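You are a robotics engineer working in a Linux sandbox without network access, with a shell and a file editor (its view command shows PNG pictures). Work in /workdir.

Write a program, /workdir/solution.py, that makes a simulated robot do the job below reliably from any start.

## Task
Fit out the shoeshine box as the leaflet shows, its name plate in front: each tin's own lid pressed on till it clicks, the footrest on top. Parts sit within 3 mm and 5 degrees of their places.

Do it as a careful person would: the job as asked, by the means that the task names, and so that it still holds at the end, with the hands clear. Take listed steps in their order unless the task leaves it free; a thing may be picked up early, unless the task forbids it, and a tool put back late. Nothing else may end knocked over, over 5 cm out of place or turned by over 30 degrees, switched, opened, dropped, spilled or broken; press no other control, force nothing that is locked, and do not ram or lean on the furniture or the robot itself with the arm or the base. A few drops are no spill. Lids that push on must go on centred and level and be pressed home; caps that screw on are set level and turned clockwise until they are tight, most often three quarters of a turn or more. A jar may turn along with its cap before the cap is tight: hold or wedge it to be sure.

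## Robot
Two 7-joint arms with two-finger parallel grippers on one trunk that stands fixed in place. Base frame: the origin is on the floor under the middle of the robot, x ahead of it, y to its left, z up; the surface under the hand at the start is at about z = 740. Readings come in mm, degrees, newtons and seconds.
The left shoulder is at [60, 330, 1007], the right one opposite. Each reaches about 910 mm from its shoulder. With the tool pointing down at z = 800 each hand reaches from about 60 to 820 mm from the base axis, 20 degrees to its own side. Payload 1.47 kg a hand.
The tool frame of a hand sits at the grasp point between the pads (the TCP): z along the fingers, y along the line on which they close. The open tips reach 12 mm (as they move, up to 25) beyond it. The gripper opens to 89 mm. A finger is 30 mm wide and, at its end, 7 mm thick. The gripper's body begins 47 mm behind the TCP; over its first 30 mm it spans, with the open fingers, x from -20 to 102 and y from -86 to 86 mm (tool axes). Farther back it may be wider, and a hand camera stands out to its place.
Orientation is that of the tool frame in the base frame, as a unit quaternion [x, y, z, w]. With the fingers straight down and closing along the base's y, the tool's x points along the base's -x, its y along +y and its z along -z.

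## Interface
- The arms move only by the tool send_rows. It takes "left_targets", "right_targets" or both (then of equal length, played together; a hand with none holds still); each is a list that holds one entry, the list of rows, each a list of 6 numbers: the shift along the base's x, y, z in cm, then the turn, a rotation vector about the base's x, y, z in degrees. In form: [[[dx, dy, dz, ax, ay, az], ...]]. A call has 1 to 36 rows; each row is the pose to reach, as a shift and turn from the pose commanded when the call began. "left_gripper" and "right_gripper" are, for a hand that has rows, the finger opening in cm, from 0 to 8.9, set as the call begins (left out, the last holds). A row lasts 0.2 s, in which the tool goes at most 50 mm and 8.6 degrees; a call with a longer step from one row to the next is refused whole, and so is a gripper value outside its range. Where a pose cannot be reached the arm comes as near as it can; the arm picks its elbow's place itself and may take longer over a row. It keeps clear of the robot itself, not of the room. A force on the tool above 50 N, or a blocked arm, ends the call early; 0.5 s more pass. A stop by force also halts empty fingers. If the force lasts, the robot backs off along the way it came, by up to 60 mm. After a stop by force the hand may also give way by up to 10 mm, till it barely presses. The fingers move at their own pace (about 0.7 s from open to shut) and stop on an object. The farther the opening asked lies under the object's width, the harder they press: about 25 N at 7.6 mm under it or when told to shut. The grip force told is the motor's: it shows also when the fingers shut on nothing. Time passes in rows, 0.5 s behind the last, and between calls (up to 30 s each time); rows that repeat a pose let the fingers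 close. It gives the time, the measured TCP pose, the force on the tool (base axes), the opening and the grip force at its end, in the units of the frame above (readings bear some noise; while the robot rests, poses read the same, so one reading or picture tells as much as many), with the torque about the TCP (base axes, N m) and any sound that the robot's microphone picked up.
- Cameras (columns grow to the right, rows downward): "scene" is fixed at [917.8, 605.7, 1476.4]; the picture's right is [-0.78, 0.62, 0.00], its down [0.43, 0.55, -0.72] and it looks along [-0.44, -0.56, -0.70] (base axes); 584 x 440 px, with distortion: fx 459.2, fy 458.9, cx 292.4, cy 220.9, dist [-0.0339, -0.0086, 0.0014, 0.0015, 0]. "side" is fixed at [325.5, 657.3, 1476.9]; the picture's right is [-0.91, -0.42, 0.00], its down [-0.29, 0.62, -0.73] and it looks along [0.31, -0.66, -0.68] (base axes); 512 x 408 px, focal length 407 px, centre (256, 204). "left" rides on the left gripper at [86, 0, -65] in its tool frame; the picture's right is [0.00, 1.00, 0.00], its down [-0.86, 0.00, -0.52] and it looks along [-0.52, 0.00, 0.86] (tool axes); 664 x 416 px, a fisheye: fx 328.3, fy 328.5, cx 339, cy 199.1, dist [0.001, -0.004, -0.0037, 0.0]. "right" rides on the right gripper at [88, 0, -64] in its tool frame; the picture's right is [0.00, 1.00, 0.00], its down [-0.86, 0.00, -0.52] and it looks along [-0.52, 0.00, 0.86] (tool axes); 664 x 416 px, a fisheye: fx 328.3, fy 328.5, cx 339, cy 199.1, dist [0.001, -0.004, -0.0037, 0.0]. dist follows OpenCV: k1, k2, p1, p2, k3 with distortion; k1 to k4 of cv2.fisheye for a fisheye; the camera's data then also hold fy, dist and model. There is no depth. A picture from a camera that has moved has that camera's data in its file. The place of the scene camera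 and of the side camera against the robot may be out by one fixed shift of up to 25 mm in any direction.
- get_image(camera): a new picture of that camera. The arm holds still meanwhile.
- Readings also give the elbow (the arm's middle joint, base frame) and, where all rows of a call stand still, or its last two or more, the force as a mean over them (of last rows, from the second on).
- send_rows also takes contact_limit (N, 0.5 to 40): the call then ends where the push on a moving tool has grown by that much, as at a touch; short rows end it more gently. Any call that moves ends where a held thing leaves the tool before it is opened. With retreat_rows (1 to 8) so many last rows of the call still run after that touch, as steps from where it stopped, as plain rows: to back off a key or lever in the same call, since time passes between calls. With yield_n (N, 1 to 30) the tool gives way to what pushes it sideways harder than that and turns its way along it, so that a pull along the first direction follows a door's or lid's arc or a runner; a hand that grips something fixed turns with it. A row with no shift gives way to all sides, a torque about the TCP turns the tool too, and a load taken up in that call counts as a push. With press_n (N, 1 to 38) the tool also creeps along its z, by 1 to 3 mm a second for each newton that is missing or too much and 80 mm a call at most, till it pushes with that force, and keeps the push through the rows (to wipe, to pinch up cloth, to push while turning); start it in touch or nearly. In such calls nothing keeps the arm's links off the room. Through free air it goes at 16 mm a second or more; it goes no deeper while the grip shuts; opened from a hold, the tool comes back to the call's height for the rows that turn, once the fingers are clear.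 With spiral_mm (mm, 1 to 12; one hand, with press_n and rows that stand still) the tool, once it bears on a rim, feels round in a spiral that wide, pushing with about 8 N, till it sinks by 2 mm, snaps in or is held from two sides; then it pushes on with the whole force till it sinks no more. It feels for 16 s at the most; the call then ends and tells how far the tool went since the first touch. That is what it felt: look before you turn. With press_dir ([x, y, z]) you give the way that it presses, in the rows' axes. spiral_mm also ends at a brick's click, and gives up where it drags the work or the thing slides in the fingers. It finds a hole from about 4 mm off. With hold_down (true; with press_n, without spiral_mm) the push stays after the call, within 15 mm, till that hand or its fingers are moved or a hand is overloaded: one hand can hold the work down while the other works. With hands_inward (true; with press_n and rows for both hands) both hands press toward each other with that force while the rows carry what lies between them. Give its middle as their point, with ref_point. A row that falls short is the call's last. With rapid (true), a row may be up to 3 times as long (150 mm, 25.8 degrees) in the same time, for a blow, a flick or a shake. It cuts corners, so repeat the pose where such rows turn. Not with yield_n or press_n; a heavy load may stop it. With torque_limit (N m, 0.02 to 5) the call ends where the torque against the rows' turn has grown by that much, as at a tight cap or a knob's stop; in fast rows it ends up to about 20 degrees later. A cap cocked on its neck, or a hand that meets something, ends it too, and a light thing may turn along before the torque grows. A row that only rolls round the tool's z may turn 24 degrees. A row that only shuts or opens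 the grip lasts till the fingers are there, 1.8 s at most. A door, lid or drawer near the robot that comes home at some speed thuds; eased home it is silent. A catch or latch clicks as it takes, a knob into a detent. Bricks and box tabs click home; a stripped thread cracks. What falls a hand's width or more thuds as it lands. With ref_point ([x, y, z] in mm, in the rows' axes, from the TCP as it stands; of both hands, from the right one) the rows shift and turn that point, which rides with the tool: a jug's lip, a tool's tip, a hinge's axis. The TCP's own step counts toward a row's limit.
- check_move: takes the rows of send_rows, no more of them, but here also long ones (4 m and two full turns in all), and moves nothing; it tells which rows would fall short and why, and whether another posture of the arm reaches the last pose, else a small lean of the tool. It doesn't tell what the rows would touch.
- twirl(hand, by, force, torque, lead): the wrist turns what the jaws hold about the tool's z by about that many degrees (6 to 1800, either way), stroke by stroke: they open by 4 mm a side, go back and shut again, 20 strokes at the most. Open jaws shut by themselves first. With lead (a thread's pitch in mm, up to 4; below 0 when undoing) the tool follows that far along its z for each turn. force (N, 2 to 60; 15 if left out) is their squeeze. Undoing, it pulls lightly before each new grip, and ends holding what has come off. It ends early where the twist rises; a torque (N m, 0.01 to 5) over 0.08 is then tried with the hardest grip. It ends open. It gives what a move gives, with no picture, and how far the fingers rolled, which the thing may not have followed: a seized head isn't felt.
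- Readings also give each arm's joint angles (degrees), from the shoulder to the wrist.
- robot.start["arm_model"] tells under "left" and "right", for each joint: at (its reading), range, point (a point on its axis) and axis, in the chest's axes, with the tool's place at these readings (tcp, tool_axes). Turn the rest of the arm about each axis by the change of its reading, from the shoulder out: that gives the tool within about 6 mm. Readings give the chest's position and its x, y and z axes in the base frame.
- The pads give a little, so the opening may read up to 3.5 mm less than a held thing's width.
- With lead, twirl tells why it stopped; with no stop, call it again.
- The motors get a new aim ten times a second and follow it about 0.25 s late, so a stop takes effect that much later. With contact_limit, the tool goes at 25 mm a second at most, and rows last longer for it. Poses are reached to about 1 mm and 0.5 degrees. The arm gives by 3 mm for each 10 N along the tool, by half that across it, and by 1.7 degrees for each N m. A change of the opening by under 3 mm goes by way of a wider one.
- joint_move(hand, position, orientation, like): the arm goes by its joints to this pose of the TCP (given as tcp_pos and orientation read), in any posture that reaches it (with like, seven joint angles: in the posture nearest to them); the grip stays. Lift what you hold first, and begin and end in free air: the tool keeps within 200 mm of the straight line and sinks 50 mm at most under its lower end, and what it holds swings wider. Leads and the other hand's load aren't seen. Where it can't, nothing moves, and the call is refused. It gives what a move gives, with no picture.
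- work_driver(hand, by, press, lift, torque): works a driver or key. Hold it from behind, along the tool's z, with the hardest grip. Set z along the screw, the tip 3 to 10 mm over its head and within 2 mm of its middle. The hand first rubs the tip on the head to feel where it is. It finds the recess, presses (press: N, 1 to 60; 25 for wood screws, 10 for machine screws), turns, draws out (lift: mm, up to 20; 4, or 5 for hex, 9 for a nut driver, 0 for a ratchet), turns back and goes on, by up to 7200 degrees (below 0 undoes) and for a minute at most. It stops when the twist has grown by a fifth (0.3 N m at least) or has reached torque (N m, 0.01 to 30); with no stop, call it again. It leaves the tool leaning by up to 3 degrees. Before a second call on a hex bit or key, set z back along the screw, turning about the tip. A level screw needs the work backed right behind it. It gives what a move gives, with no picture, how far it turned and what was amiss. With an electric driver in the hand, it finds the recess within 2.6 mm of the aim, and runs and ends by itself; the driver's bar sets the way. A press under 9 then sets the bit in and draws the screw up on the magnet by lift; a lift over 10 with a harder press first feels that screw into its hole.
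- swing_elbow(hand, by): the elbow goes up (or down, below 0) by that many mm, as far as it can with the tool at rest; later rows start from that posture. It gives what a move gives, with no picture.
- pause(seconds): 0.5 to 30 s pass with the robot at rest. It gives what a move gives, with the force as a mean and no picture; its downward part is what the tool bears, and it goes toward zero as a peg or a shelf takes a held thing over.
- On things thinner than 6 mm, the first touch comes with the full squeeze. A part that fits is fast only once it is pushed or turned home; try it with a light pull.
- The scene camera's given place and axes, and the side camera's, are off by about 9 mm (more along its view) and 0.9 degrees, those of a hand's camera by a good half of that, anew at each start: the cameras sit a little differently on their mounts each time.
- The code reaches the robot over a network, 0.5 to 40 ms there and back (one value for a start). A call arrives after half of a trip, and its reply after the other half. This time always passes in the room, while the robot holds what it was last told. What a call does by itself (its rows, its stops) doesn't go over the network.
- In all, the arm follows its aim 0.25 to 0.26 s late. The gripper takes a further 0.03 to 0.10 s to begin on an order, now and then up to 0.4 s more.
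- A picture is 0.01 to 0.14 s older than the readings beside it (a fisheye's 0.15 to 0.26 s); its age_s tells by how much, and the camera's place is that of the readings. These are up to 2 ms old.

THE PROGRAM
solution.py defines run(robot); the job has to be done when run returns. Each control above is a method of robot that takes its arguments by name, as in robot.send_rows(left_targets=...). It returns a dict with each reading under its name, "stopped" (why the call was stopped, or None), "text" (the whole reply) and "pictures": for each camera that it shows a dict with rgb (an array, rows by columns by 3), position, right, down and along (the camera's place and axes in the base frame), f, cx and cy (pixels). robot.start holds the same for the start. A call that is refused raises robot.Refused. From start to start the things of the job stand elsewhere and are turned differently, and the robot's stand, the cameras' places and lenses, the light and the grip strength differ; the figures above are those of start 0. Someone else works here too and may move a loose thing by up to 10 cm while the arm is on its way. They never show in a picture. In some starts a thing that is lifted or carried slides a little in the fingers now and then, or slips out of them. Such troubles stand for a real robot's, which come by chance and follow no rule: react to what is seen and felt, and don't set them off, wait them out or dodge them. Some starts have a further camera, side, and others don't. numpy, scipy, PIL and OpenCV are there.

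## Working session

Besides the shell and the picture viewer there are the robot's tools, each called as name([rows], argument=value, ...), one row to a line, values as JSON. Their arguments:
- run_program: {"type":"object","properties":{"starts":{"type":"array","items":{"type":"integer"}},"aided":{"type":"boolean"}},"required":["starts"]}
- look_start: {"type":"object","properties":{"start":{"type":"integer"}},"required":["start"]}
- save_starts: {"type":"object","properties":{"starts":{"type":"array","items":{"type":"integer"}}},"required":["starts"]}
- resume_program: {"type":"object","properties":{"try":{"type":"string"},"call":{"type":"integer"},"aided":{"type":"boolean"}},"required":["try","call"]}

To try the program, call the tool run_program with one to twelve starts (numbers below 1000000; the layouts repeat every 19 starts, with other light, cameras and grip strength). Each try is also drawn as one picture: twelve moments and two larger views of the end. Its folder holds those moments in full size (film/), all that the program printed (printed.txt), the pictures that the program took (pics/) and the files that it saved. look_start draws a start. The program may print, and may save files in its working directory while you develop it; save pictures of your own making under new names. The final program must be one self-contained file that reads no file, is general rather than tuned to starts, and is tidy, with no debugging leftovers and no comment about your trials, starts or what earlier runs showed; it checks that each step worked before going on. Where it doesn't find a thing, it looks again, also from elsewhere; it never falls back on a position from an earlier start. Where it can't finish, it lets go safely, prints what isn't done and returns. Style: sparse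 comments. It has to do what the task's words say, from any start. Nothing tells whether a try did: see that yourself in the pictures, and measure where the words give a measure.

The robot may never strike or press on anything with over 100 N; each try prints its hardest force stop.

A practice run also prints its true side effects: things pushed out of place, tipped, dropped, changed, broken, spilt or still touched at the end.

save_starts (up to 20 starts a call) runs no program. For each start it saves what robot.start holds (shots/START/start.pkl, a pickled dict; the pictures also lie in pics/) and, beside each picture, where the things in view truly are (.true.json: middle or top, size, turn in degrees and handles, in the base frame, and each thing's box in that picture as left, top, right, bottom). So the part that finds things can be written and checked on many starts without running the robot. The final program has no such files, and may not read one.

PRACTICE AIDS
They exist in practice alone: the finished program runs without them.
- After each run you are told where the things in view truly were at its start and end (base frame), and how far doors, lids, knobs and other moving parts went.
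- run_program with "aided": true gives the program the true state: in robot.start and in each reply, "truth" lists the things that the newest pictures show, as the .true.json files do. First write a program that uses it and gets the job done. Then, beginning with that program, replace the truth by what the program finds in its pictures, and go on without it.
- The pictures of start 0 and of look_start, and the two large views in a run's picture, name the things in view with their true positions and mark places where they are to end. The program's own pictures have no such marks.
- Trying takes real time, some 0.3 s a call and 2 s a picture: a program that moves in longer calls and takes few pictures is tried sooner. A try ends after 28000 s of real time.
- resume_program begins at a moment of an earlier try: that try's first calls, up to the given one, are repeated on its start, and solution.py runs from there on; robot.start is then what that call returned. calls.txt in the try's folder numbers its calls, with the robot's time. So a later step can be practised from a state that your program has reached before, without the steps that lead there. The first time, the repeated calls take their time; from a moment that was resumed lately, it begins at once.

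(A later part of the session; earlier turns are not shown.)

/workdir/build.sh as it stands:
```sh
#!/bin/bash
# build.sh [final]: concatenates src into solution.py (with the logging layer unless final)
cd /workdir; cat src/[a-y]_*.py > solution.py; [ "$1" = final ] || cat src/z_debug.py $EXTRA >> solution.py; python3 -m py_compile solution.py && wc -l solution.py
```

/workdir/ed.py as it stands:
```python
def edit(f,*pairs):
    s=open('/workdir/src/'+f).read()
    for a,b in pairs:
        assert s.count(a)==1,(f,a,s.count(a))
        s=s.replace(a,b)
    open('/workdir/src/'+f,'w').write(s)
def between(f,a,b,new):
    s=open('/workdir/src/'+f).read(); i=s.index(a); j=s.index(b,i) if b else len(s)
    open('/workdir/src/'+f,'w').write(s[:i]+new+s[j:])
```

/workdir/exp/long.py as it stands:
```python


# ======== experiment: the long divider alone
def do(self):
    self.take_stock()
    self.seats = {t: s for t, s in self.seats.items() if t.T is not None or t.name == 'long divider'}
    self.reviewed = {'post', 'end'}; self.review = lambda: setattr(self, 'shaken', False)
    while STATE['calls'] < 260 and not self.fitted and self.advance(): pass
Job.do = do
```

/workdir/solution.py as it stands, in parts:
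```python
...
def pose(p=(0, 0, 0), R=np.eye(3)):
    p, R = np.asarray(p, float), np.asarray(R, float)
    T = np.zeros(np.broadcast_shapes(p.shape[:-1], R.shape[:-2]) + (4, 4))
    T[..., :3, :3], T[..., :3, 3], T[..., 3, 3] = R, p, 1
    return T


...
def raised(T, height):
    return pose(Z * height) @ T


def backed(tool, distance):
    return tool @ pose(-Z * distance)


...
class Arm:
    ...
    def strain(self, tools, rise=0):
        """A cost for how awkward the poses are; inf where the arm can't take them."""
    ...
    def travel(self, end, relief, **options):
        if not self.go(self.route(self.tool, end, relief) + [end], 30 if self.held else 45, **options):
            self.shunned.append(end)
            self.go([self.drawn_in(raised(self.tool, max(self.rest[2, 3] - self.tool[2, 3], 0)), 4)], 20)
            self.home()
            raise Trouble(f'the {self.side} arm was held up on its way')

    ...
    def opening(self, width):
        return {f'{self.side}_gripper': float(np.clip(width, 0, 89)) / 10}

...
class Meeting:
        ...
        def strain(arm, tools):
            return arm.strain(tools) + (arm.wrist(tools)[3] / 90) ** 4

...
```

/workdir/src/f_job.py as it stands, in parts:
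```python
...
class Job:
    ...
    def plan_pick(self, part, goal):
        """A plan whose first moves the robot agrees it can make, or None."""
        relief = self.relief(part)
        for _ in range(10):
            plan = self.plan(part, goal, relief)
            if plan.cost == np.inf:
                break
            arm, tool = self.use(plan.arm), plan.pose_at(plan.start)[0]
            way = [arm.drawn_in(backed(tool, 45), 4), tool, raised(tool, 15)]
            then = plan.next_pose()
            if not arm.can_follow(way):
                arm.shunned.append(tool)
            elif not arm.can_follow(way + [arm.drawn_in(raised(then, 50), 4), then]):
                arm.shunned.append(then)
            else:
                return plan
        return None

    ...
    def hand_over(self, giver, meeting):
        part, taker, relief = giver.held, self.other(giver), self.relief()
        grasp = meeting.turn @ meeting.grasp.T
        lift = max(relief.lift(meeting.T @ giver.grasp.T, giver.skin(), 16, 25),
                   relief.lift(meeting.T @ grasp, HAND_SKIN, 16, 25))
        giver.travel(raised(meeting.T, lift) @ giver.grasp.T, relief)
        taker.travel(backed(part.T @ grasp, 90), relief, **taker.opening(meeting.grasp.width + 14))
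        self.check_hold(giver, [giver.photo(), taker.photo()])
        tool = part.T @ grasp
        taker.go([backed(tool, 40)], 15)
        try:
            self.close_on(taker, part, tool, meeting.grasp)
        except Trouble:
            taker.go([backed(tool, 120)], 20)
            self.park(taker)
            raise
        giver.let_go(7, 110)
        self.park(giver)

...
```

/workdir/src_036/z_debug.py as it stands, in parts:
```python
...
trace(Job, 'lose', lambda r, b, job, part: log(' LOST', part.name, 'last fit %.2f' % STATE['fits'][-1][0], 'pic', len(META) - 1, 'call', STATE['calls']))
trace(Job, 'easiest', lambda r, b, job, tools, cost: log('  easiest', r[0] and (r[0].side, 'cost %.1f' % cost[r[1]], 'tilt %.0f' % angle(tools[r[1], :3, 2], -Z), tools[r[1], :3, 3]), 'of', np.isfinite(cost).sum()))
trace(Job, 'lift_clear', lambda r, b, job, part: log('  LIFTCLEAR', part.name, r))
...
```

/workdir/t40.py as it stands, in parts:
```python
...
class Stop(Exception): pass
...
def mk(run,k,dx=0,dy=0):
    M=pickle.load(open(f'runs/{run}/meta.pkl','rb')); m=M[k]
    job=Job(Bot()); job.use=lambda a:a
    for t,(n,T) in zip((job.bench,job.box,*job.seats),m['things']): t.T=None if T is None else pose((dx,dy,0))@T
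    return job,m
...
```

```bash
cd /workdir && cat > e1.py <<'E'
from ed import *
edit('f_job.py',
('''        giver.travel(raised(meeting.T, lift) @ giver.grasp.T, relief)
        taker.travel(backed(part.T @ grasp, 90), relief, **taker.opening(meeting.grasp.width + 14))
''',
'''        try:
            giver.travel(raised(meeting.T, lift) @ giver.grasp.T, relief)
            taker.travel(backed(part.T @ grasp, 90), relief, **taker.opening(meeting.grasp.width + 14))
        except Trouble:
            giver.shunned.append(meeting.T @ giver.grasp.T)
            raise
'''))
E
python3 e1.py; EXTRA=exp/long.py ./build.sh; sed -n 93,97p runs/039_start121/calls.txt
```

```text
2151 solution.py
93 202.5 s get_image
94 206.1 s send_rows
95 206.1 s get_image
96 211.3 s send_rows
97 211.3 s get_image
```

resume_program(try="039_start121", call=95, aided=true)

```text
start 121: the program ran to its end; ended at 358 s after 64 calls; force stops 0; side effects: none; picture: runs/040_start121/film.png
truly, at the start (base frame, mm): long divider middle [751.0, -67.0, 769.0], turned -90.0 degrees; short divider middle [731.0, 268.0, 769.0], turned -90.0 degrees; footrest post middle [418.0, 150.0, 753.0], turned 55.0 degrees; short divider middle [731.0, -402.0, 769.0], turned -90.0 degrees; footrest post middle [425.0, -319.0, 752.0], turned -159.0 degrees; footrest middle [471.0, -67.0, 757.0], turned -90.0 degrees; small black polish tin middle [507.0, 357.0, 759.0], turned -18.0 degrees; small tan polish tin middle [501.0, 236.0, 759.0], turned -90.0 degrees; small oxblood polish tin middle [517.0, 167.0, 759.0], turned 116.0 degrees; wax dauber middle [812.0, 259.0, 783.0], turned 72.0 degrees; shoe white bottle middle [310.0, 305.0, 786.0], turned -40.0 degrees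; small buffing brush middle [340.0, -77.0, 761.0], turned 159.0 degrees; small black polish lid middle [501.0, -370.0, 754.0], turned -90.0 degrees; small tan polish lid middle [501.0, -288.0, 754.0], turned -90.0 degrees; small oxblood polish lid middle [501.0, -452.0, 754.0], turned -90.0 degrees; shoeshine box middle [616.0, -67.0, 774.0], turned -90.0 degrees
truly, at the end (base frame, mm): long divider middle [729.0, -75.0, 760.0], turned -90.0 degrees; short divider middle [731.0, 268.0, 769.0], turned -90.0 degrees; footrest post middle [418.0, 150.0, 753.0], turned 55.0 degrees; short divider middle [731.0, -402.0, 769.0], turned -90.0 degrees; footrest post middle [425.0, -319.0, 752.0], turned -159.0 degrees; footrest middle [471.0, -67.0, 757.0], turned -90.0 degrees; small black polish tin middle [507.0, 357.0, 759.0], turned -18.0 degrees; small tan polish tin middle [501.0, 236.0, 759.0], turned -90.0 degrees; small oxblood polish tin middle [517.0, 167.0, 759.0], turned 116.0 degrees; wax dauber middle [812.0, 259.0, 783.0], turned 72.0 degrees; shoe white bottle middle [310.0, 305.0, 786.0], turned -40.0 degrees; small buffing brush middle [340.0, -77.0, 761.0], turned 159.0 degrees; small black polish lid middle [501.0, -370.0, 754.0], turned -90.0 degrees; small tan polish lid middle [501.0, -288.0, 754.0], turned -90.0 degrees; small oxblood polish lid middle [501.0, -452.0, 754.0], turned -90.0 degrees
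Stopped: <lambda>() takes 5 positional arguments but 6 were given
Not done: long divider, short divider, short divider, black tin, tan tin, oxblood tin, black lid, tan lid, oxblood lid, brush, dauber, bottle, post, post, footrest
```

```bash
cd /workdir; d=$(ls -d runs/040*); grep -v "found [bdpfots]" $d/log.txt | cut -c1-200
```

```text
calibrate 0.66 [615.3 -67.  749. ] err [-0.7  0.  -0. ] tilt 0.0/0 yaw 0.1 [array([ 1.9,  2.8,  7.3, -0. , -0.2, -0.2]), array([-5.3,  1. , 17. , -0.1, -0.1,  0.5])]
  found long divider 1.42 [728. -75. 765.] err [-1.1  0.1  5.2] tilt 111.2/115
== long divider pic 22 call 55 t 269
 confirm True belief 1.24 support 0.50 err [-0.  -0.6  5.9] tilt 111.2/115
 NO PLAN
  easiest None of 0
  LIFTCLEAR long divider False
  DRAG by [ -0.2 110.    0. ]
   check_move 'every row is in reach'
end t 306 cpu 65 calls 64 pics 25
```

```bash
cd /workdir && sed -i "s/lambda r, b, job, tools, cost: log/lambda r, b, job, tools, cost, *a: log/" src/z_debug.py && EXTRA=exp/long.py ./build.sh
```

```text
2151 solution.py
```

resume_program(try="039_start121", call=95, aided=true)

```text
start 121: the program ran to its end; ended at 764 s after 263 calls; force stops 0; side effects: none; picture: runs/041_start121/film.png
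truly, at the start (base frame, mm): long divider middle [751.0, -67.0, 769.0], turned -90.0 degrees; short divider middle [731.0, 268.0, 769.0], turned -90.0 degrees; footrest post middle [418.0, 150.0, 753.0], turned 55.0 degrees; short divider middle [731.0, -402.0, 769.0], turned -90.0 degrees; footrest post middle [425.0, -319.0, 752.0], turned -159.0 degrees; footrest middle [471.0, -67.0, 757.0], turned -90.0 degrees; small black polish tin middle [507.0, 357.0, 759.0], turned -18.0 degrees; small tan polish tin middle [501.0, 236.0, 759.0], turned -90.0 degrees; small oxblood polish tin middle [517.0, 167.0, 759.0], turned 116.0 degrees; wax dauber middle [812.0, 259.0, 783.0], turned 72.0 degrees; shoe white bottle middle [310.0, 305.0, 786.0], turned -40.0 degrees; small buffing brush middle [340.0, -77.0, 761.0], turned 159.0 degrees; small black polish lid middle [501.0, -370.0, 754.0], turned -90.0 degrees; small tan polish lid middle [501.0, -288.0, 754.0], turned -90.0 degrees; small oxblood polish lid middle [501.0, -452.0, 754.0], turned -90.0 degrees; shoeshine box middle [616.0, -67.0, 774.0], turned -90.0 degrees
truly, at the end (base frame, mm): long divider middle [353.0, 387.0, 760.0], turned -89.0 degrees; short divider middle [730.0, 268.0, 769.0], turned -90.0 degrees; footrest post middle [417.0, 150.0, 753.0], turned 54.0 degrees; short divider middle [731.0, -401.0, 769.0], turned -90.0 degrees; footrest post middle [424.0, -319.0, 752.0], turned -159.0 degrees; footrest middle [470.0, -67.0, 757.0], turned -90.0 degrees; small black polish tin middle [506.0, 357.0, 759.0], turned -18.0 degrees; small tan polish tin middle [500.0, 236.0, 759.0], turned -90.0 degrees; small oxblood polish tin middle [516.0, 167.0, 759.0], turned 116.0 degrees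; wax dauber middle [811.0, 260.0, 783.0], turned 72.0 degrees; shoe white bottle middle [310.0, 305.0, 786.0], turned -40.0 degrees; small buffing brush middle [340.0, -77.0, 761.0], turned 159.0 degrees; small black polish lid middle [501.0, -370.0, 754.0], turned -90.0 degrees; small tan polish lid middle [501.0, -288.0, 754.0], turned -90.0 degrees; small oxblood polish lid middle [501.0, -452.0, 754.0], turned -90.0 degrees
the long divider is no longer where it was
the long divider is no longer where it was
the fingers missed the long divider
the fingers missed the long divider
the fingers missed the long divider
the fingers missed the long divider
the fingers missed the long divider
Not done: long divider, short divider, short divider, black tin, tan tin, oxblood tin, black lid, tan lid, oxblood lid, brush, dauber, bottle, post, post, footrest
```

```bash
cd /workdir; d=$(ls -d runs/041*); grep -v "found [bdpfots]" $d/log.txt | cut -c1-200; ./build.sh final; diff final_036.py solution.py; awk 'length>120' solution.py
```

```text
calibrate 0.66 [615.3 -67.2 749. ] err [-0.7 -0.2 -0. ] tilt 0.0/0 yaw 0.1 [array([ 2.3,  2.8,  7.4, -0. , -0.2, -0.2]), array([-5.7,  0.8, 16.9, -0.2, -0. ,  0.5])]
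  found long divider 1.68 [728. -68. 765.] err [-1.3  7.   5.2] tilt 110.3/115
== long divider pic 22 call 55 t 153
 confirm True belief 1.36 support 0.49 err [-0.5 -0.1  0.3] tilt 111.1/115
 NO PLAN
  easiest None of 0
  LIFTCLEAR long divider False
  DRAG by [-2.  -5.6  0. ]
   check_move 'every row is in reach'
  easiest ('right', 'cost 2.5', 'tilt 15', array([ 727.3, -112.7,  791.4])) of 11
 LOST long divider last fit 0.47 pic 24 call 66
  DRAG long divider True
  found long divider 1.22 [726. -78. 765.] err [ 0.1 -0.3  5.8] tilt 111.4/112
  still_there short divider True belief 1.44 support 0.60 err [  -2.  -298.    -9.4] tilt 68.8/0 yaw -0.7
== long divider pic 28 call 72 t 201
 confirm True belief 1.32 support 0.52 err [-0.2  0.3  0.3] tilt 111.5/112
 NO PLAN
  easiest None of 0
  LIFTCLEAR long divider False
  DRAG by [  0.4 100.    0. ]
  easiest ('left', 'cost 0.5', 'tilt 15', array([727.2, -37.7, 791.4])) of 18
 LOST long divider last fit 0.51 pic 30 call 87
  DRAG long divider True
  found long divider 1.29 [729.  11. 766.] err [ 1.3 -7.1  6.7] tilt 111.1/114
  still_there short divider True unseen err [  -2.  -298.    -9.4] tilt 68.8/0 yaw -0.7
== long divider pic 34 call 97 t 260
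 confirm True belief 1.19 support 0.55 err [ 0.4 -0.7  6.3] tilt 111.2/114
 plan left cost 12.4 w 40 gap 2.0 at [21.9 72.  20. ] tilt 21>45 az -4 wrist [99. 30. 56. 16.] [276.  59.  15.  55.] Meeting
 LOST long divider last fit 0.10 pic 37 call 111
 TROUBLE the long divider is no longer where it was call 111 pic 37
  found long divider 1.33 [726.  18. 765.] err [-2.4  0.2  5.5] tilt 111.6/114
  still_there short divider True belief 1.15 support 0.36 err [  -2.  -298.    -9.4] tilt 68.8/0 yaw -0.7
== long divider pic 41 call 117 t 314
 confirm True belief 1.34 support 0.48 err [0.2 0.3 6.2] tilt 111.2/114
 plan left cost 12.4 w 40 gap 2.0 at [21.9 72.  20. ] tilt 21>45 az -4 wrist [100.  30.  56.  16.] [276.  59.  15.  55.] Meeting
 LOST long divider last fit 0.09 pic 44 call 127
 TROUBLE the long divider is no longer where it was call 127 pic 44
  found long divider 1.41 [726.  20. 769.] err [-2.3  1.8  9.8] tilt 92.0/114
  still_there short divider True unseen err [  -2.  -298.    -9.4] tilt 68.8/0 yaw -0.7
== long divider pic 48 call 133 t 363
 confirm True belief 1.48 support 0.55 err [-0.6  0.2 -0.7] tilt 107.7/114
  UNCOVER short divider
== short divider ASIDE pic 51 call 139 t 379
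 confirm True belief 0.96 support 0.49 err [  -4.1 -294.6   -8.3] tilt 69.8/0 yaw -9.2
  UNCOVER long divider
== long divider ASIDE pic 54 call 145 t 394
 confirm True belief 1.29 support 0.48 err [-0.1  0.7  5.9] tilt 107.0/114
 plan left cost 13.8 w 40 gap 2.0 at [21.9 72.  20. ] tilt 17>45 az -4 wrist [89. 34. 66.  5.] [276.  59.  15.  55.] Meeting
 TROUBLE the fingers missed the long divider call 159 pic 57
== long divider ASIDE pic 58 call 159 t 439
 confirm True belief 1.26 support 0.45 err [1.7 1.5 6.1] tilt 105.6/113
 plan left cost 14.4 w 40 gap 2.0 at [21.9 72.  20. ] tilt 16>60 az 150 wrist [  86.   36. -115.    4.] [ 230.   79. -130.   56.] Meeting
 TROUBLE the fingers missed the long divider call 174 pic 61
== long divider ASIDE pic 62 call 174 t 485
 confirm True belief 1.51 support 0.47 err [ 0.1  1.2 -3.8] tilt 108.4/115
 NO PLAN
  easiest ('left', 'cost 5.7', 'tilt 6', array([730.7, 109.6, 777.7])) of 14
 TROUBLE the fingers missed the long divider call 187 pic 65
== long divider ASIDE pic 66 call 187 t 522
 confirm True belief 1.22 support 0.36 err [-3.5 -0.2 -1.1] tilt 93.6/126
 NO PLAN
  easiest ('left', 'cost 5.0', 'tilt 14', array([719.1,  98.6, 777.7])) of 250
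 TROUBLE the fingers missed the long divider call 200 pic 69
== long divider ASIDE pic 70 call 200 t 560
 confirm True belief 1.22 support 0.46 err [ -9.7 -29.8  -1.2] tilt 157.2/180
 NO PLAN
  easiest None of 140
  LIFTCLEAR long divider False
  DRAG by [43.  35.9  0. ]
  easiest None of 0
  DRAG by [43.3 15.6  0. ]
  easiest ('left', 'cost 4.0', 'tilt 30', array([712.3,  -1.1, 815.6])) of 2
 LOST long divider last fit 0.17 pic 72 call 211
  DRAG long divider True
  MISSING long divider
  found long divider 1.03 [734.  19. 768.] err [-5.8 -0.2 -5.4] tilt 103.2/45
 confirm True belief 1.14 support 0.38 err [ 1.  -1.8 -4.8] tilt 78.5/45
  still_there short divider False belief 0.28 support 0.07 err [  -4.1 -294.6   -8.3] tilt 69.8/0 yaw -9.2
 LOST short divider last fit 0.07 pic 78 call 223
  still_there dauber True belief 1.15 support 0.70 err [-1.5  0.5  0.7] tilt 0.0/0
== long divider ASIDE pic 82 call 229 t 664
 confirm True belief 1.54 support 0.44 err [1.  0.  2.7] tilt 56.9/45
 NO PLAN
  easiest ('left', 'cost 11.0', 'tilt 21', array([741.6,  79.5, 791.4])) of 17
 TROUBLE the fingers missed the long divider call 244 pic 85
== long divider ASIDE pic 86 call 244 t 707
 confirm True belief 1.53 support 0.70 err [-0.6 -6.9 -0. ] tilt 180.0/0 yaw -0.3
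 NO PLAN
  easiest ('left', 'cost 0.9', 'tilt 38', array([748.4,  27.6, 796.7])) of 784
  gripped 6.0 hover support 0.77 call 255
 LOST long divider last fit 0.77 pic 89 call 261
  LIFTCLEAR long divider True
end t 779 cpu 139 calls 263 pics 90
2038 solution.py
1361c1361
< def way_out(part, relief):
---
> def way_out(part, relief, least):
1373c1373
<     return shifts.reshape(-1, 3)[np.argmin(cost + (steps < 4) + 9 * blocked)]
---
>     return shifts.reshape(-1, 3)[np.argmin(cost + (steps < 4) + 0.5 * (steps < least) + 9 * blocked)]
1390c1390
<             return arm.strain(tools) + (arm.wrist(tools)[3] / 90) ** 4
---
>             return arm.strain(tools) + (arm.wrist(tools)[3] / 90) ** 4 + 30 * (arm.wrist(backed(tools, 90))[0] < 8)
1486c1486
<         self.moves, self.puts, self.presses = Counter(), Counter(), Counter()
---
>         self.moves, self.puts, self.presses, self.drags = Counter(), Counter(), Counter(), Counter()
1728,1729c1728,1729
<     def easiest(self, tools, cost):
<         """The arm that is best placed for one of the poses, and which; None if none can be reached."""
---
>     def easiest(self, tools, cost, shift=(0, 0, 0)):
>         """The arm that is best placed for one of the poses and a shift from it, and which; None if there is none."""
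1731c1731
<             total = np.array([arm.strain(tools, 20) + cost for arm in self.arms])
---
>             total = np.array([arm.strain(np.array([tools, pose(shift) @ tools]), 20).max(0) for arm in self.arms]) + cost
1776,1785c1776,1788
<         """Draws a part by its top away from what keeps the fingers off it."""
<         relief = self.relief(part)
<         shift = way_out(part, relief)
<         point = part.centre + unit(shift) * min(0.2 * np.ptp(apply(part.T, part.shape.corners) @ unit(shift)), 40)
<         point[2] = Relief([part]).under(point, 4)
<         tools = np.array([pose(point, rot(0, 0, yaw)) @ grasp.T for yaw in range(0, 180, 15)
<                           for grasp in pinches(0, X, Z, [np.zeros(3)], (0, 15, 30))])
<         crowd = sum(crowding(raised(pose(s) @ tools, 1), np.zeros(len(tools)), relief)[0] for s in (0 * shift, shift))
<         arm, k = self.easiest(tools, crowd)
<         if not arm or not shift.any():
---
>         """Draws a part by its top away from what keeps the fingers off it, further each time."""
>         relief, size = self.relief(part), np.ptp(part.shape.corners, axis=0)
>         for least in np.roll((4, 100, 50), -self.drags[part]):
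>             shift = way_out(part, relief, least)
>             point = apply(part.T, part.shape.centre + unit(shift) @ part.T[:3, :3] * np.minimum(0.2 * size, 40))
>             point[2] = Relief([part]).under(point, 4)
>             tools = np.array([pose(point, rot(0, 0, yaw)) @ grasp.T for yaw in range(0, 180, 15)
>                               for grasp in pinches(0, X, Z, [np.zeros(3)], (0, 15, 30))])
>             crowd = sum(crowding(pose(s + Z) @ tools, np.zeros(len(tools)), relief)[0] for s in (0, shift))
>             arm, k = self.easiest(tools, crowd, shift)
>             if arm and shift.any():
>                 break
>         else:
1786a1790
>         self.drags[part] += 1
1837,1838c1841,1846
<         giver.travel(raised(meeting.T, lift) @ giver.grasp.T, relief)
<         taker.travel(backed(part.T @ grasp, 90), relief, **taker.opening(meeting.grasp.width + 14))
---
>         try:
>             giver.travel(raised(meeting.T, lift) @ giver.grasp.T, relief)
>             taker.travel(backed(part.T @ grasp, 90), relief, **taker.opening(meeting.grasp.width + 14))
>         except Trouble:
>             giver.shunned.append(meeting.T @ giver.grasp.T)
>             raise
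1916a1925,1926
>         if final and part.kind == 'divider':
>             arm.go([arm.drawn_in(raised(arm.tool, entry), 4)], 20)
            total = np.array([arm.strain(np.array([tools, pose(shift) @ tools]), 20).max(0) for arm in self.arms]) + cost
```

```bash
cd /workdir && cat > e1.py <<'E'
from ed import *
edit('f_job.py',
('''        for _ in range(10):
            total = np.array([arm.strain(np.array([tools, pose(shift) @ tools]), 20).max(0) for arm in self.arms]) + cost
''',
'''        ends = np.array([tools, pose(shift) @ tools])
        for _ in range(10):
            total = np.array([arm.strain(ends, 20).max(0) + cost for arm in self.arms])
'''),
('''        if final and part.kind == 'divider':
''',
'''        # A divider that has caught at one end stands higher than it should.
        if final and part.kind == 'divider':
'''))
E
python3 e1.py; ./build.sh final; awk 'length>120' solution.py; cp solution.py final_042.py; cat > t42.py <<'E'
from t40 import *
job,m=mk('035_start125',-1); 
for a in job.arms: a.travel=lambda *a,**k: (_ for _ in ()).throw(Stop())
for f in (job.press,job.drag_clear,job.lift_clear):
    try: print(f(list(job.seats)[1]))
    except Stop: print('moves',f.__name__)
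E
OMP_NUM_THREADS=1 timeout 60 python3 t42.py
```

```text
2040 solution.py
False
False
moves lift_clear
```

run_program(starts=[140,141,142,143,144,145])

```text
start 140: the program ran to its end; ended at 1058 s after 620 calls; force stops 0; side effects: none; picture: runs/042_start140/film.png
truly, at the start (base frame, mm): long divider middle [751.0, -67.0, 769.0], turned -90.0 degrees; short divider middle [731.0, 268.0, 769.0], turned -90.0 degrees; footrest post middle [418.0, 150.0, 753.0], turned 55.0 degrees; short divider middle [731.0, -402.0, 769.0], turned -90.0 degrees; footrest post middle [425.0, -319.0, 752.0], turned -159.0 degrees; footrest middle [471.0, -67.0, 757.0], turned -90.0 degrees; small black polish tin middle [507.0, 357.0, 759.0], turned -18.0 degrees; small tan polish tin middle [501.0, 236.0, 759.0], turned -90.0 degrees; small oxblood polish tin middle [517.0, 167.0, 759.0], turned 116.0 degrees; wax dauber middle [812.0, 259.0, 783.0], turned 72.0 degrees; shoe white bottle middle [310.0, 305.0, 786.0], turned -40.0 degrees; small buffing brush middle [340.0, -77.0, 761.0], turned 159.0 degrees; small black polish lid middle [501.0, -370.0, 754.0], turned -90.0 degrees; small tan polish lid middle [501.0, -288.0, 754.0], turned -90.0 degrees; small oxblood polish lid middle [501.0, -452.0, 754.0], turned -90.0 degrees; shoeshine box middle [616.0, -67.0, 774.0], turned -90.0 degrees
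truly, at the end (base frame, mm): long divider middle [618.0, -67.0, 777.0], turned -90.0 degrees; short divider middle [618.0, -22.0, 777.0], turned 0.0 degrees; footrest post middle [618.0, 81.0, 834.0], turned 0.0 degrees; short divider middle [619.0, -112.0, 777.0], turned 0.0 degrees; footrest post middle [619.0, -215.0, 834.0], turned -180.0 degrees; footrest middle [619.0, -67.0, 900.0], turned -90.0 degrees; small black polish tin middle [575.0, 22.0, 767.0], turned -69.0 degrees; small tan polish tin middle [576.0, -66.0, 767.0], turned -119.0 degrees; small oxblood polish tin middle [576.0, -157.0, 767.0], turned 108.0 degrees; wax dauber middle [660.0, 24.0, 791.0], turned 20.0 degrees; shoe white bottle middle [660.0, -67.0, 803.0], turned 73.0 degrees; small buffing brush middle [662.0, -157.0, 778.0], turned -90.0 degrees; small black polish lid middle [575.0, 22.0, 775.0], turned -40.0 degrees; small tan polish lid middle [576.0, -66.0, 775.0], turned -56.0 degrees; small oxblood polish lid middle [576.0, -157.0, 775.0], turned -26.0 degrees
The box is fitted out.

start 141: the program ran to its end; ended at 1059 s after 604 calls; force stops 0; side effects: none; picture: runs/042_start141/film.png
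truly, at the start (base frame, mm): long divider middle [801.0, -17.0, 769.0], turned -90.0 degrees; short divider middle [781.0, 318.0, 769.0], turned -90.0 degrees; footrest post middle [437.0, 257.0, 751.0], turned 70.0 degrees; short divider middle [781.0, -352.0, 769.0], turned -90.0 degrees; footrest post middle [662.0, -222.0, 826.0], turned 80.0 degrees; footrest middle [521.0, -17.0, 757.0], turned -90.0 degrees; small black polish tin middle [435.0, 426.0, 750.0], turned -176.0 degrees; small tan polish tin middle [551.0, 286.0, 759.0], turned -90.0 degrees; small oxblood polish tin middle [551.0, 204.0, 759.0], turned -90.0 degrees; wax dauber middle [714.0, 340.0, 783.0], turned 163.0 degrees; shoe white bottle middle [686.0, 259.0, 795.0], turned 5.0 degrees; small buffing brush middle [350.0, -170.0, 761.0], turned 102.0 degrees; small black polish lid middle [551.0, -320.0, 754.0], turned -90.0 degrees; small tan polish lid middle [551.0, -238.0, 754.0], turned -90.0 degrees; small oxblood polish lid middle [537.0, -447.0, 754.0], turned 13.0 degrees; shoeshine box middle [666.0, -17.0, 774.0], turned -90.0 degrees
truly, at the end (base frame, mm): long divider middle [666.0, -17.0, 777.0], turned -90.0 degrees; short divider middle [666.0, 29.0, 777.0], turned 0.0 degrees; footrest post middle [667.0, 131.0, 834.0], turned 0.0 degrees; short divider middle [667.0, -62.0, 777.0], turned 0.0 degrees; footrest post middle [667.0, -164.0, 834.0], turned 0.0 degrees; footrest middle [667.0, -17.0, 900.0], turned -90.0 degrees; small black polish tin middle [624.0, 74.0, 767.0], turned 127.0 degrees; small tan polish tin middle [624.0, -17.0, 767.0], turned -127.0 degrees; small oxblood polish tin middle [624.0, -106.0, 767.0], turned -119.0 degrees; wax dauber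 middle [710.0, 75.0, 791.0], turned 165.0 degrees; shoe white bottle middle [709.0, -17.0, 803.0], turned -83.0 degrees; small buffing brush middle [710.0, -107.0, 778.0], turned 90.0 degrees; small black polish lid middle [624.0, 74.0, 775.0], turned -42.0 degrees; small tan polish lid middle [624.0, -17.0, 775.0], turned -21.0 degrees; small oxblood polish lid middle [624.0, -106.0, 775.0], turned 71.0 degrees
the post slipped out of the fingers
The box is fitted out.

start 142: the program ran to its end; ended at 1044 s after 612 calls; force stops 0; side effects: none; picture: runs/042_start142/film.png
truly, at the start (base frame, mm): long divider middle [801.0, 33.0, 769.0], turned -90.0 degrees; short divider middle [781.0, 368.0, 769.0], turned -90.0 degrees; footrest post middle [670.0, 485.0, 755.0], turned -16.0 degrees; short divider middle [781.0, -302.0, 769.0], turned -90.0 degrees; footrest post middle [625.0, -341.0, 755.0], turned 165.0 degrees; footrest middle [521.0, 33.0, 757.0], turned -90.0 degrees; small black polish tin middle [551.0, 418.0, 759.0], turned -90.0 degrees; small tan polish tin middle [551.0, 336.0, 759.0], turned -90.0 degrees; small oxblood polish tin middle [551.0, 254.0, 759.0], turned -90.0 degrees; wax dauber middle [452.0, 155.0, 774.0], turned -21.0 degrees; shoe white bottle middle [556.0, 527.0, 786.0], turned 125.0 degrees; small buffing brush middle [721.0, -279.0, 770.0], turned 60.0 degrees; small black polish lid middle [551.0, -270.0, 754.0], turned -90.0 degrees; small tan polish lid middle [551.0, -188.0, 754.0], turned -90.0 degrees; small oxblood polish lid middle [557.0, -436.0, 750.0], turned 61.0 degrees; shoeshine box middle [666.0, 33.0, 774.0], turned -90.0 degrees
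truly, at the end (base frame, mm): long divider middle [668.0, 33.0, 777.0], turned -90.0 degrees; short divider middle [668.0, 78.0, 777.0], turned 180.0 degrees; footrest post middle [668.0, 180.0, 834.0], turned 0.0 degrees; short divider middle [668.0, -13.0, 777.0], turned 180.0 degrees; footrest post middle [668.0, -115.0, 834.0], turned 180.0 degrees; footrest middle [669.0, 33.0, 900.0], turned -90.0 degrees; small black polish tin middle [627.0, 123.0, 767.0], turned -147.0 degrees; small tan polish tin middle [625.0, 33.0, 767.0], turned -144.0 degrees; small oxblood polish tin middle [625.0, -57.0, 767.0], turned -126.0 degrees; wax dauber middle [711.0, 123.0, 791.0], turned -5.0 degrees; shoe white bottle middle [711.0, 33.0, 803.0], turned 97.0 degrees; small buffing brush middle [710.0, -58.0, 778.0], turned 90.0 degrees; small black polish lid middle [627.0, 123.0, 775.0], turned -158.0 degrees; small tan polish lid middle [625.0, 33.0, 775.0], turned -48.0 degrees; small oxblood polish lid middle [625.0, -57.0, 775.0], turned -166.0 degrees; slat middle [338.0, -782.0, 756.0], turned -90.0 degrees
the tan lid is no longer where it was
The box is fitted out.

start 143: the program ran to its end; ended at 1181 s after 714 calls; force stops 0; side effects: none; picture: runs/042_start143/film.png
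truly, at the start (base frame, mm): long divider middle [751.0, -17.0, 769.0], turned -90.0 degrees; short divider middle [731.0, 318.0, 769.0], turned -90.0 degrees; footrest post middle [427.0, -46.0, 751.0], turned 1.0 degrees; short divider middle [731.0, -352.0, 769.0], turned -90.0 degrees; footrest post middle [342.0, -122.0, 746.0], turned -6.0 degrees; footrest middle [471.0, -17.0, 757.0], turned -90.0 degrees; small black polish tin middle [504.0, 403.0, 759.0], turned 97.0 degrees; small tan polish tin middle [501.0, 286.0, 759.0], turned -90.0 degrees; small oxblood polish tin middle [501.0, 204.0, 759.0], turned -90.0 degrees; wax dauber middle [406.0, 275.0, 774.0], turned 79.0 degrees; shoe white bottle middle [377.0, 167.0, 786.0], turned -95.0 degrees; small buffing brush middle [418.0, -449.0, 766.0], turned -164.0 degrees; small black polish lid middle [501.0, -320.0, 754.0], turned -90.0 degrees; small tan polish lid middle [501.0, -238.0, 754.0], turned -90.0 degrees; small oxblood polish lid middle [501.0, -402.0, 754.0], turned -90.0 degrees; shoeshine box middle [616.0, -17.0, 774.0], turned -90.0 degrees
truly, at the end (base frame, mm): long divider middle [620.0, -17.0, 777.0], turned -90.0 degrees; short divider middle [620.0, 28.0, 777.0], turned 0.0 degrees; footrest post middle [618.0, 130.0, 834.0], turned 1.0 degrees; short divider middle [619.0, -63.0, 777.0], turned 0.0 degrees; footrest post middle [621.0, -165.0, 834.0], turned -180.0 degrees; footrest middle [619.0, -17.0, 900.0], turned -89.0 degrees; small black polish tin middle [576.0, 73.0, 767.0], turned 37.0 degrees; small tan polish tin middle [577.0, -17.0, 767.0], turned -127.0 degrees; small oxblood polish tin middle [577.0, -109.0, 767.0], turned -125.0 degrees; wax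 dauber middle [661.0, 74.0, 791.0], turned 63.0 degrees; shoe white bottle middle [663.0, -17.0, 803.0], turned 4.0 degrees; small buffing brush middle [664.0, -107.0, 778.0], turned 90.0 degrees; small black polish lid middle [576.0, 73.0, 775.0], turned -59.0 degrees; small tan polish lid middle [577.0, -17.0, 775.0], turned -63.0 degrees; small oxblood polish lid middle [577.0, -109.0, 775.0], turned -33.0 degrees
The box is fitted out.

start 144: the program ran to its end; ended at 1269 s after 745 calls; force stops 0; side effects: none; picture: runs/042_start144/film.png
truly, at the start (base frame, mm): long divider middle [801.0, -67.0, 769.0], turned -90.0 degrees; short divider middle [781.0, 268.0, 769.0], turned -90.0 degrees; footrest post middle [403.0, 76.0, 746.0], turned 134.0 degrees; short divider middle [781.0, -402.0, 769.0], turned -90.0 degrees; footrest post middle [463.0, -472.0, 752.0], turned -145.0 degrees; footrest middle [521.0, -67.0, 757.0], turned -90.0 degrees; small black polish tin middle [558.0, 403.0, 755.0], turned -85.0 degrees; small tan polish tin middle [570.0, 247.0, 759.0], turned 23.0 degrees; small oxblood polish tin middle [551.0, 154.0, 759.0], turned -90.0 degrees; wax dauber middle [707.0, 218.0, 783.0], turned -150.0 degrees; shoe white bottle middle [423.0, 363.0, 757.0], turned -90.0 degrees; small buffing brush middle [636.0, -386.0, 770.0], turned -65.0 degrees; small black polish lid middle [551.0, -370.0, 754.0], turned -90.0 degrees; small tan polish lid middle [551.0, -288.0, 754.0], turned -90.0 degrees; small oxblood polish lid middle [541.0, -465.0, 754.0], turned 47.0 degrees
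truly, at the end (base frame, mm): long divider middle [667.0, -68.0, 777.0], turned -90.0 degrees; short divider middle [667.0, -24.0, 777.0], turned -180.0 degrees; footrest post middle [667.0, 79.0, 834.0], turned 0.0 degrees; short divider middle [667.0, -113.0, 777.0], turned 0.0 degrees; footrest post middle [667.0, -216.0, 834.0], turned 180.0 degrees; footrest middle [667.0, -69.0, 900.0], turned -90.0 degrees; small black polish tin middle [624.0, 21.0, 767.0], turned -167.0 degrees; small tan polish tin middle [622.0, -69.0, 767.0], turned -12.0 degrees; small oxblood polish tin middle [623.0, -160.0, 767.0], turned -98.0 degrees; wax dauber middle [709.0, 22.0, 791.0], turned -167.0 degrees; shoe white bottle middle [709.0, -68.0, 803.0], turned 26.0 degrees; small buffing brush middle [710.0, -159.0, 778.0], turned 91.0 degrees; small black polish lid middle [624.0, 21.0, 775.0], turned -33.0 degrees; small tan polish lid middle [622.0, -69.0, 775.0], turned -55.0 degrees; small oxblood polish lid middle [623.0, -160.0, 775.0], turned 96.0 degrees
the short divider slipped out of the fingers
the black tin slipped out of the fingers
The box is fitted out.

start 145: the program ran to its end; ended at 1015 s after 592 calls; force stops 0; side effects: none; picture: runs/042_start145/film.png
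truly, at the start (base frame, mm): long divider middle [751.0, -67.0, 769.0], turned -90.0 degrees; short divider middle [731.0, 268.0, 769.0], turned -90.0 degrees; footrest post middle [801.0, 294.0, 755.0], turned -27.0 degrees; short divider middle [731.0, -402.0, 769.0], turned -90.0 degrees; footrest post middle [625.0, -491.0, 755.0], turned 14.0 degrees; footrest middle [471.0, -67.0, 757.0], turned -90.0 degrees; small black polish tin middle [493.0, 338.0, 759.0], turned 77.0 degrees; small tan polish tin middle [500.0, 249.0, 759.0], turned -91.0 degrees; small oxblood polish tin middle [501.0, 154.0, 759.0], turned -90.0 degrees; wax dauber middle [747.0, 120.0, 783.0], turned -54.0 degrees; shoe white bottle middle [635.0, 252.0, 795.0], turned -88.0 degrees; small buffing brush middle [587.0, -335.0, 770.0], turned 58.0 degrees; small black polish lid middle [501.0, -370.0, 754.0], turned -90.0 degrees; small tan polish lid middle [501.0, -288.0, 754.0], turned -90.0 degrees; small oxblood polish lid middle [501.0, -452.0, 754.0], turned -90.0 degrees; shoeshine box middle [616.0, -67.0, 774.0], turned -90.0 degrees
truly, at the end (base frame, mm): long divider middle [616.0, -67.0, 777.0], turned -90.0 degrees; short divider middle [617.0, -22.0, 777.0], turned 0.0 degrees; footrest post middle [617.0, 81.0, 834.0], turned 0.0 degrees; short divider middle [616.0, -112.0, 777.0], turned 0.0 degrees; footrest post middle [617.0, -214.0, 834.0], turned -180.0 degrees; footrest middle [617.0, -66.0, 900.0], turned -90.0 degrees; small black polish tin middle [572.0, 23.0, 767.0], turned 26.0 degrees; small tan polish tin middle [574.0, -67.0, 767.0], turned -126.0 degrees; small oxblood polish tin middle [574.0, -157.0, 767.0], turned -87.0 degrees; wax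 dauber middle [658.0, 22.0, 791.0], turned -91.0 degrees; shoe white bottle middle [659.0, -67.0, 803.0], turned -104.0 degrees; small buffing brush middle [659.0, -157.0, 778.0], turned 90.0 degrees; small black polish lid middle [572.0, 23.0, 775.0], turned -42.0 degrees; small tan polish lid middle [574.0, -67.0, 775.0], turned -58.0 degrees; small oxblood polish lid middle [574.0, -157.0, 775.0], turned -32.0 degrees
The box is fitted out.
```

```bash
cd /workdir; tail -32 chk.py | cut -c1-260; cat lastpics.py
```

```text
import numpy as np
# long, short+, post+, short-, post-, footrest, black, tan, oxblood, dauber, bottle, brush ; box at start
R={128:([617,-117,617,-72,617,31,617,-162,616,-264,617,-117,573,-28,574,-117,574,-206,660,-28,660,-118,659,-207],(616,-117)),
129:([616,-167,616,-121,616,-19,615,-211,616,-315,616,-166,574,-76,574,-166,573,-257,658,-75,658,-166,659,-257],(616,-167)),
130:([617,-67,617,-21,617,81,617,-112,617,-214,617,-67,574,23,574,-67,575,-157,660,24,659,-67,660,-156],(616,-67)),
131:([616,33,617,79,616,181,617,-11,616,-114,617,34,573,124,574,34,573,-57,659,123,659,34,659,-56],(616,33)),
132:([616,-117,616,-72,616,31,617,-162,617,-264,617,-116,573,-28,574,-118,573,-208,660,-27,659,-117,660,-207],(616,-117)),
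133:([617,-67,617,-22,616,81,617,-111,617,-214,617,-66,574,24,573,-67,573,-157,659,23,660,-68,659,-156],(616,-67)),
134:([616,-168,616,-122,616,-20,615,-213,616,-315,617,-167,573,-78,573,-168,572,-258,659,-77,659,-169,660,-258],(616,-167)),
135:([616,-167,616,-122,616,-20,617,-212,616,-315,617,-167,573,-77,573,-167,574,-257,659,-77,660,-168,660,-257],(616,-167)),
136:([616,-67,617,-22,616,81,617,-112,617,-214,616,-67,573,23,573,-67,573,-157,660,23,659,-66,660,-157],(616,-67)),
137:([616,-67,616,-22,616,81,617,-112,616,-214,616,-66,572,24,573,-67,573,-156,658,24,658,-66,659,-157],(616,-67)),
138:([616,-17,616,28,616,131,615,-62,616,-165,617,-17,573,73,573,-17,573,-107,658,73,658,-17,659,-107],(616,-17)),
#MORE
}
N='long short+ post+ short- post- footrest black tan oxblood dauber bottle brush'.split()
S=np.array([0,45j,147.7j,-45j,-147.7j,0,-43+90j,-43,-43-90j,43+90j,43,43-90j])
for k,(v,b) in R.items():
    p=np.array(v[::2])+1j*np.array(v[1::2]); c=p[:6].mean(); r=np.sum((p[:6]-c)*S[:6].conj()); r/=abs(r)
    e=abs(p-c-r*S); print(k,'box shift %.1f turn %.1f | worst %.1f %s'%(abs(c-complex(*b)),np.degrees(np.angle(r)),e.max(),N[e.argmax()]))
import sys,glob
from PIL import Image
D=sorted(glob.glob(f'runs/{sys.argv[1]}_*'))
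W=Image.new('RGB',(3*480,((len(D)+2)//3)*340))
for i,d in enumerate(D):
    f=sorted(glob.glob(d+'/pics/*.png'),key=lambda p:int(p.split('/')[-1].split('_')[0]))[-2]
    W.paste(Image.open(f).crop((100,0,580,340)),(i%3*480,i//3*340))
W.save('v/a.png')
```

```bash
cd /workdir && python3 - <<'E'
s=open('chk.py').read()
s=s.replace('#MORE','''140:([618,-67,618,-22,618,81,619,-112,619,-215,619,-67,575,22,576,-66,576,-157,660,24,660,-67,662,-157],(616,-67)),
141:([666,-17,666,29,667,131,667,-62,667,-164,667,-17,624,74,624,-17,624,-106,710,75,709,-17,710,-107],(666,-17)),
142:([668,33,668,78,668,180,668,-13,668,-115,669,33,627,123,625,33,625,-57,711,123,711,33,710,-58],(666,33)),
143:([620,-17,620,28,618,130,619,-63,621,-165,619,-17,576,73,577,-17,577,-109,661,74,663,-17,664,-107],(616,-17)),
144:([667,-68,667,-24,667,79,667,-113,667,-216,667,-69,624,21,622,-69,623,-160,709,22,709,-68,710,-159],(666,-67)),
145:([616,-67,617,-22,617,81,616,-112,617,-214,617,-66,572,23,574,-67,574,-157,658,22,659,-67,659,-157],(616,-67)),
#MORE''')
open('chk.py','w').write(s)
E
python3 chk.py | tail -6; python3 lastpics.py 042
```

```text
140 box shift 2.5 turn 0.2 | worst 1.5 bottle
141 box shift 0.7 turn 0.1 | worst 1.7 dauber
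142 box shift 2.2 turn 0.0 | worst 1.9 black
143 box shift 3.5 turn 0.5 | worst 1.3 oxblood
144 box shift 1.8 turn 0.0 | worst 2.1 tan
145 box shift 0.7 turn -0.1 | worst 2.2 dauber
```

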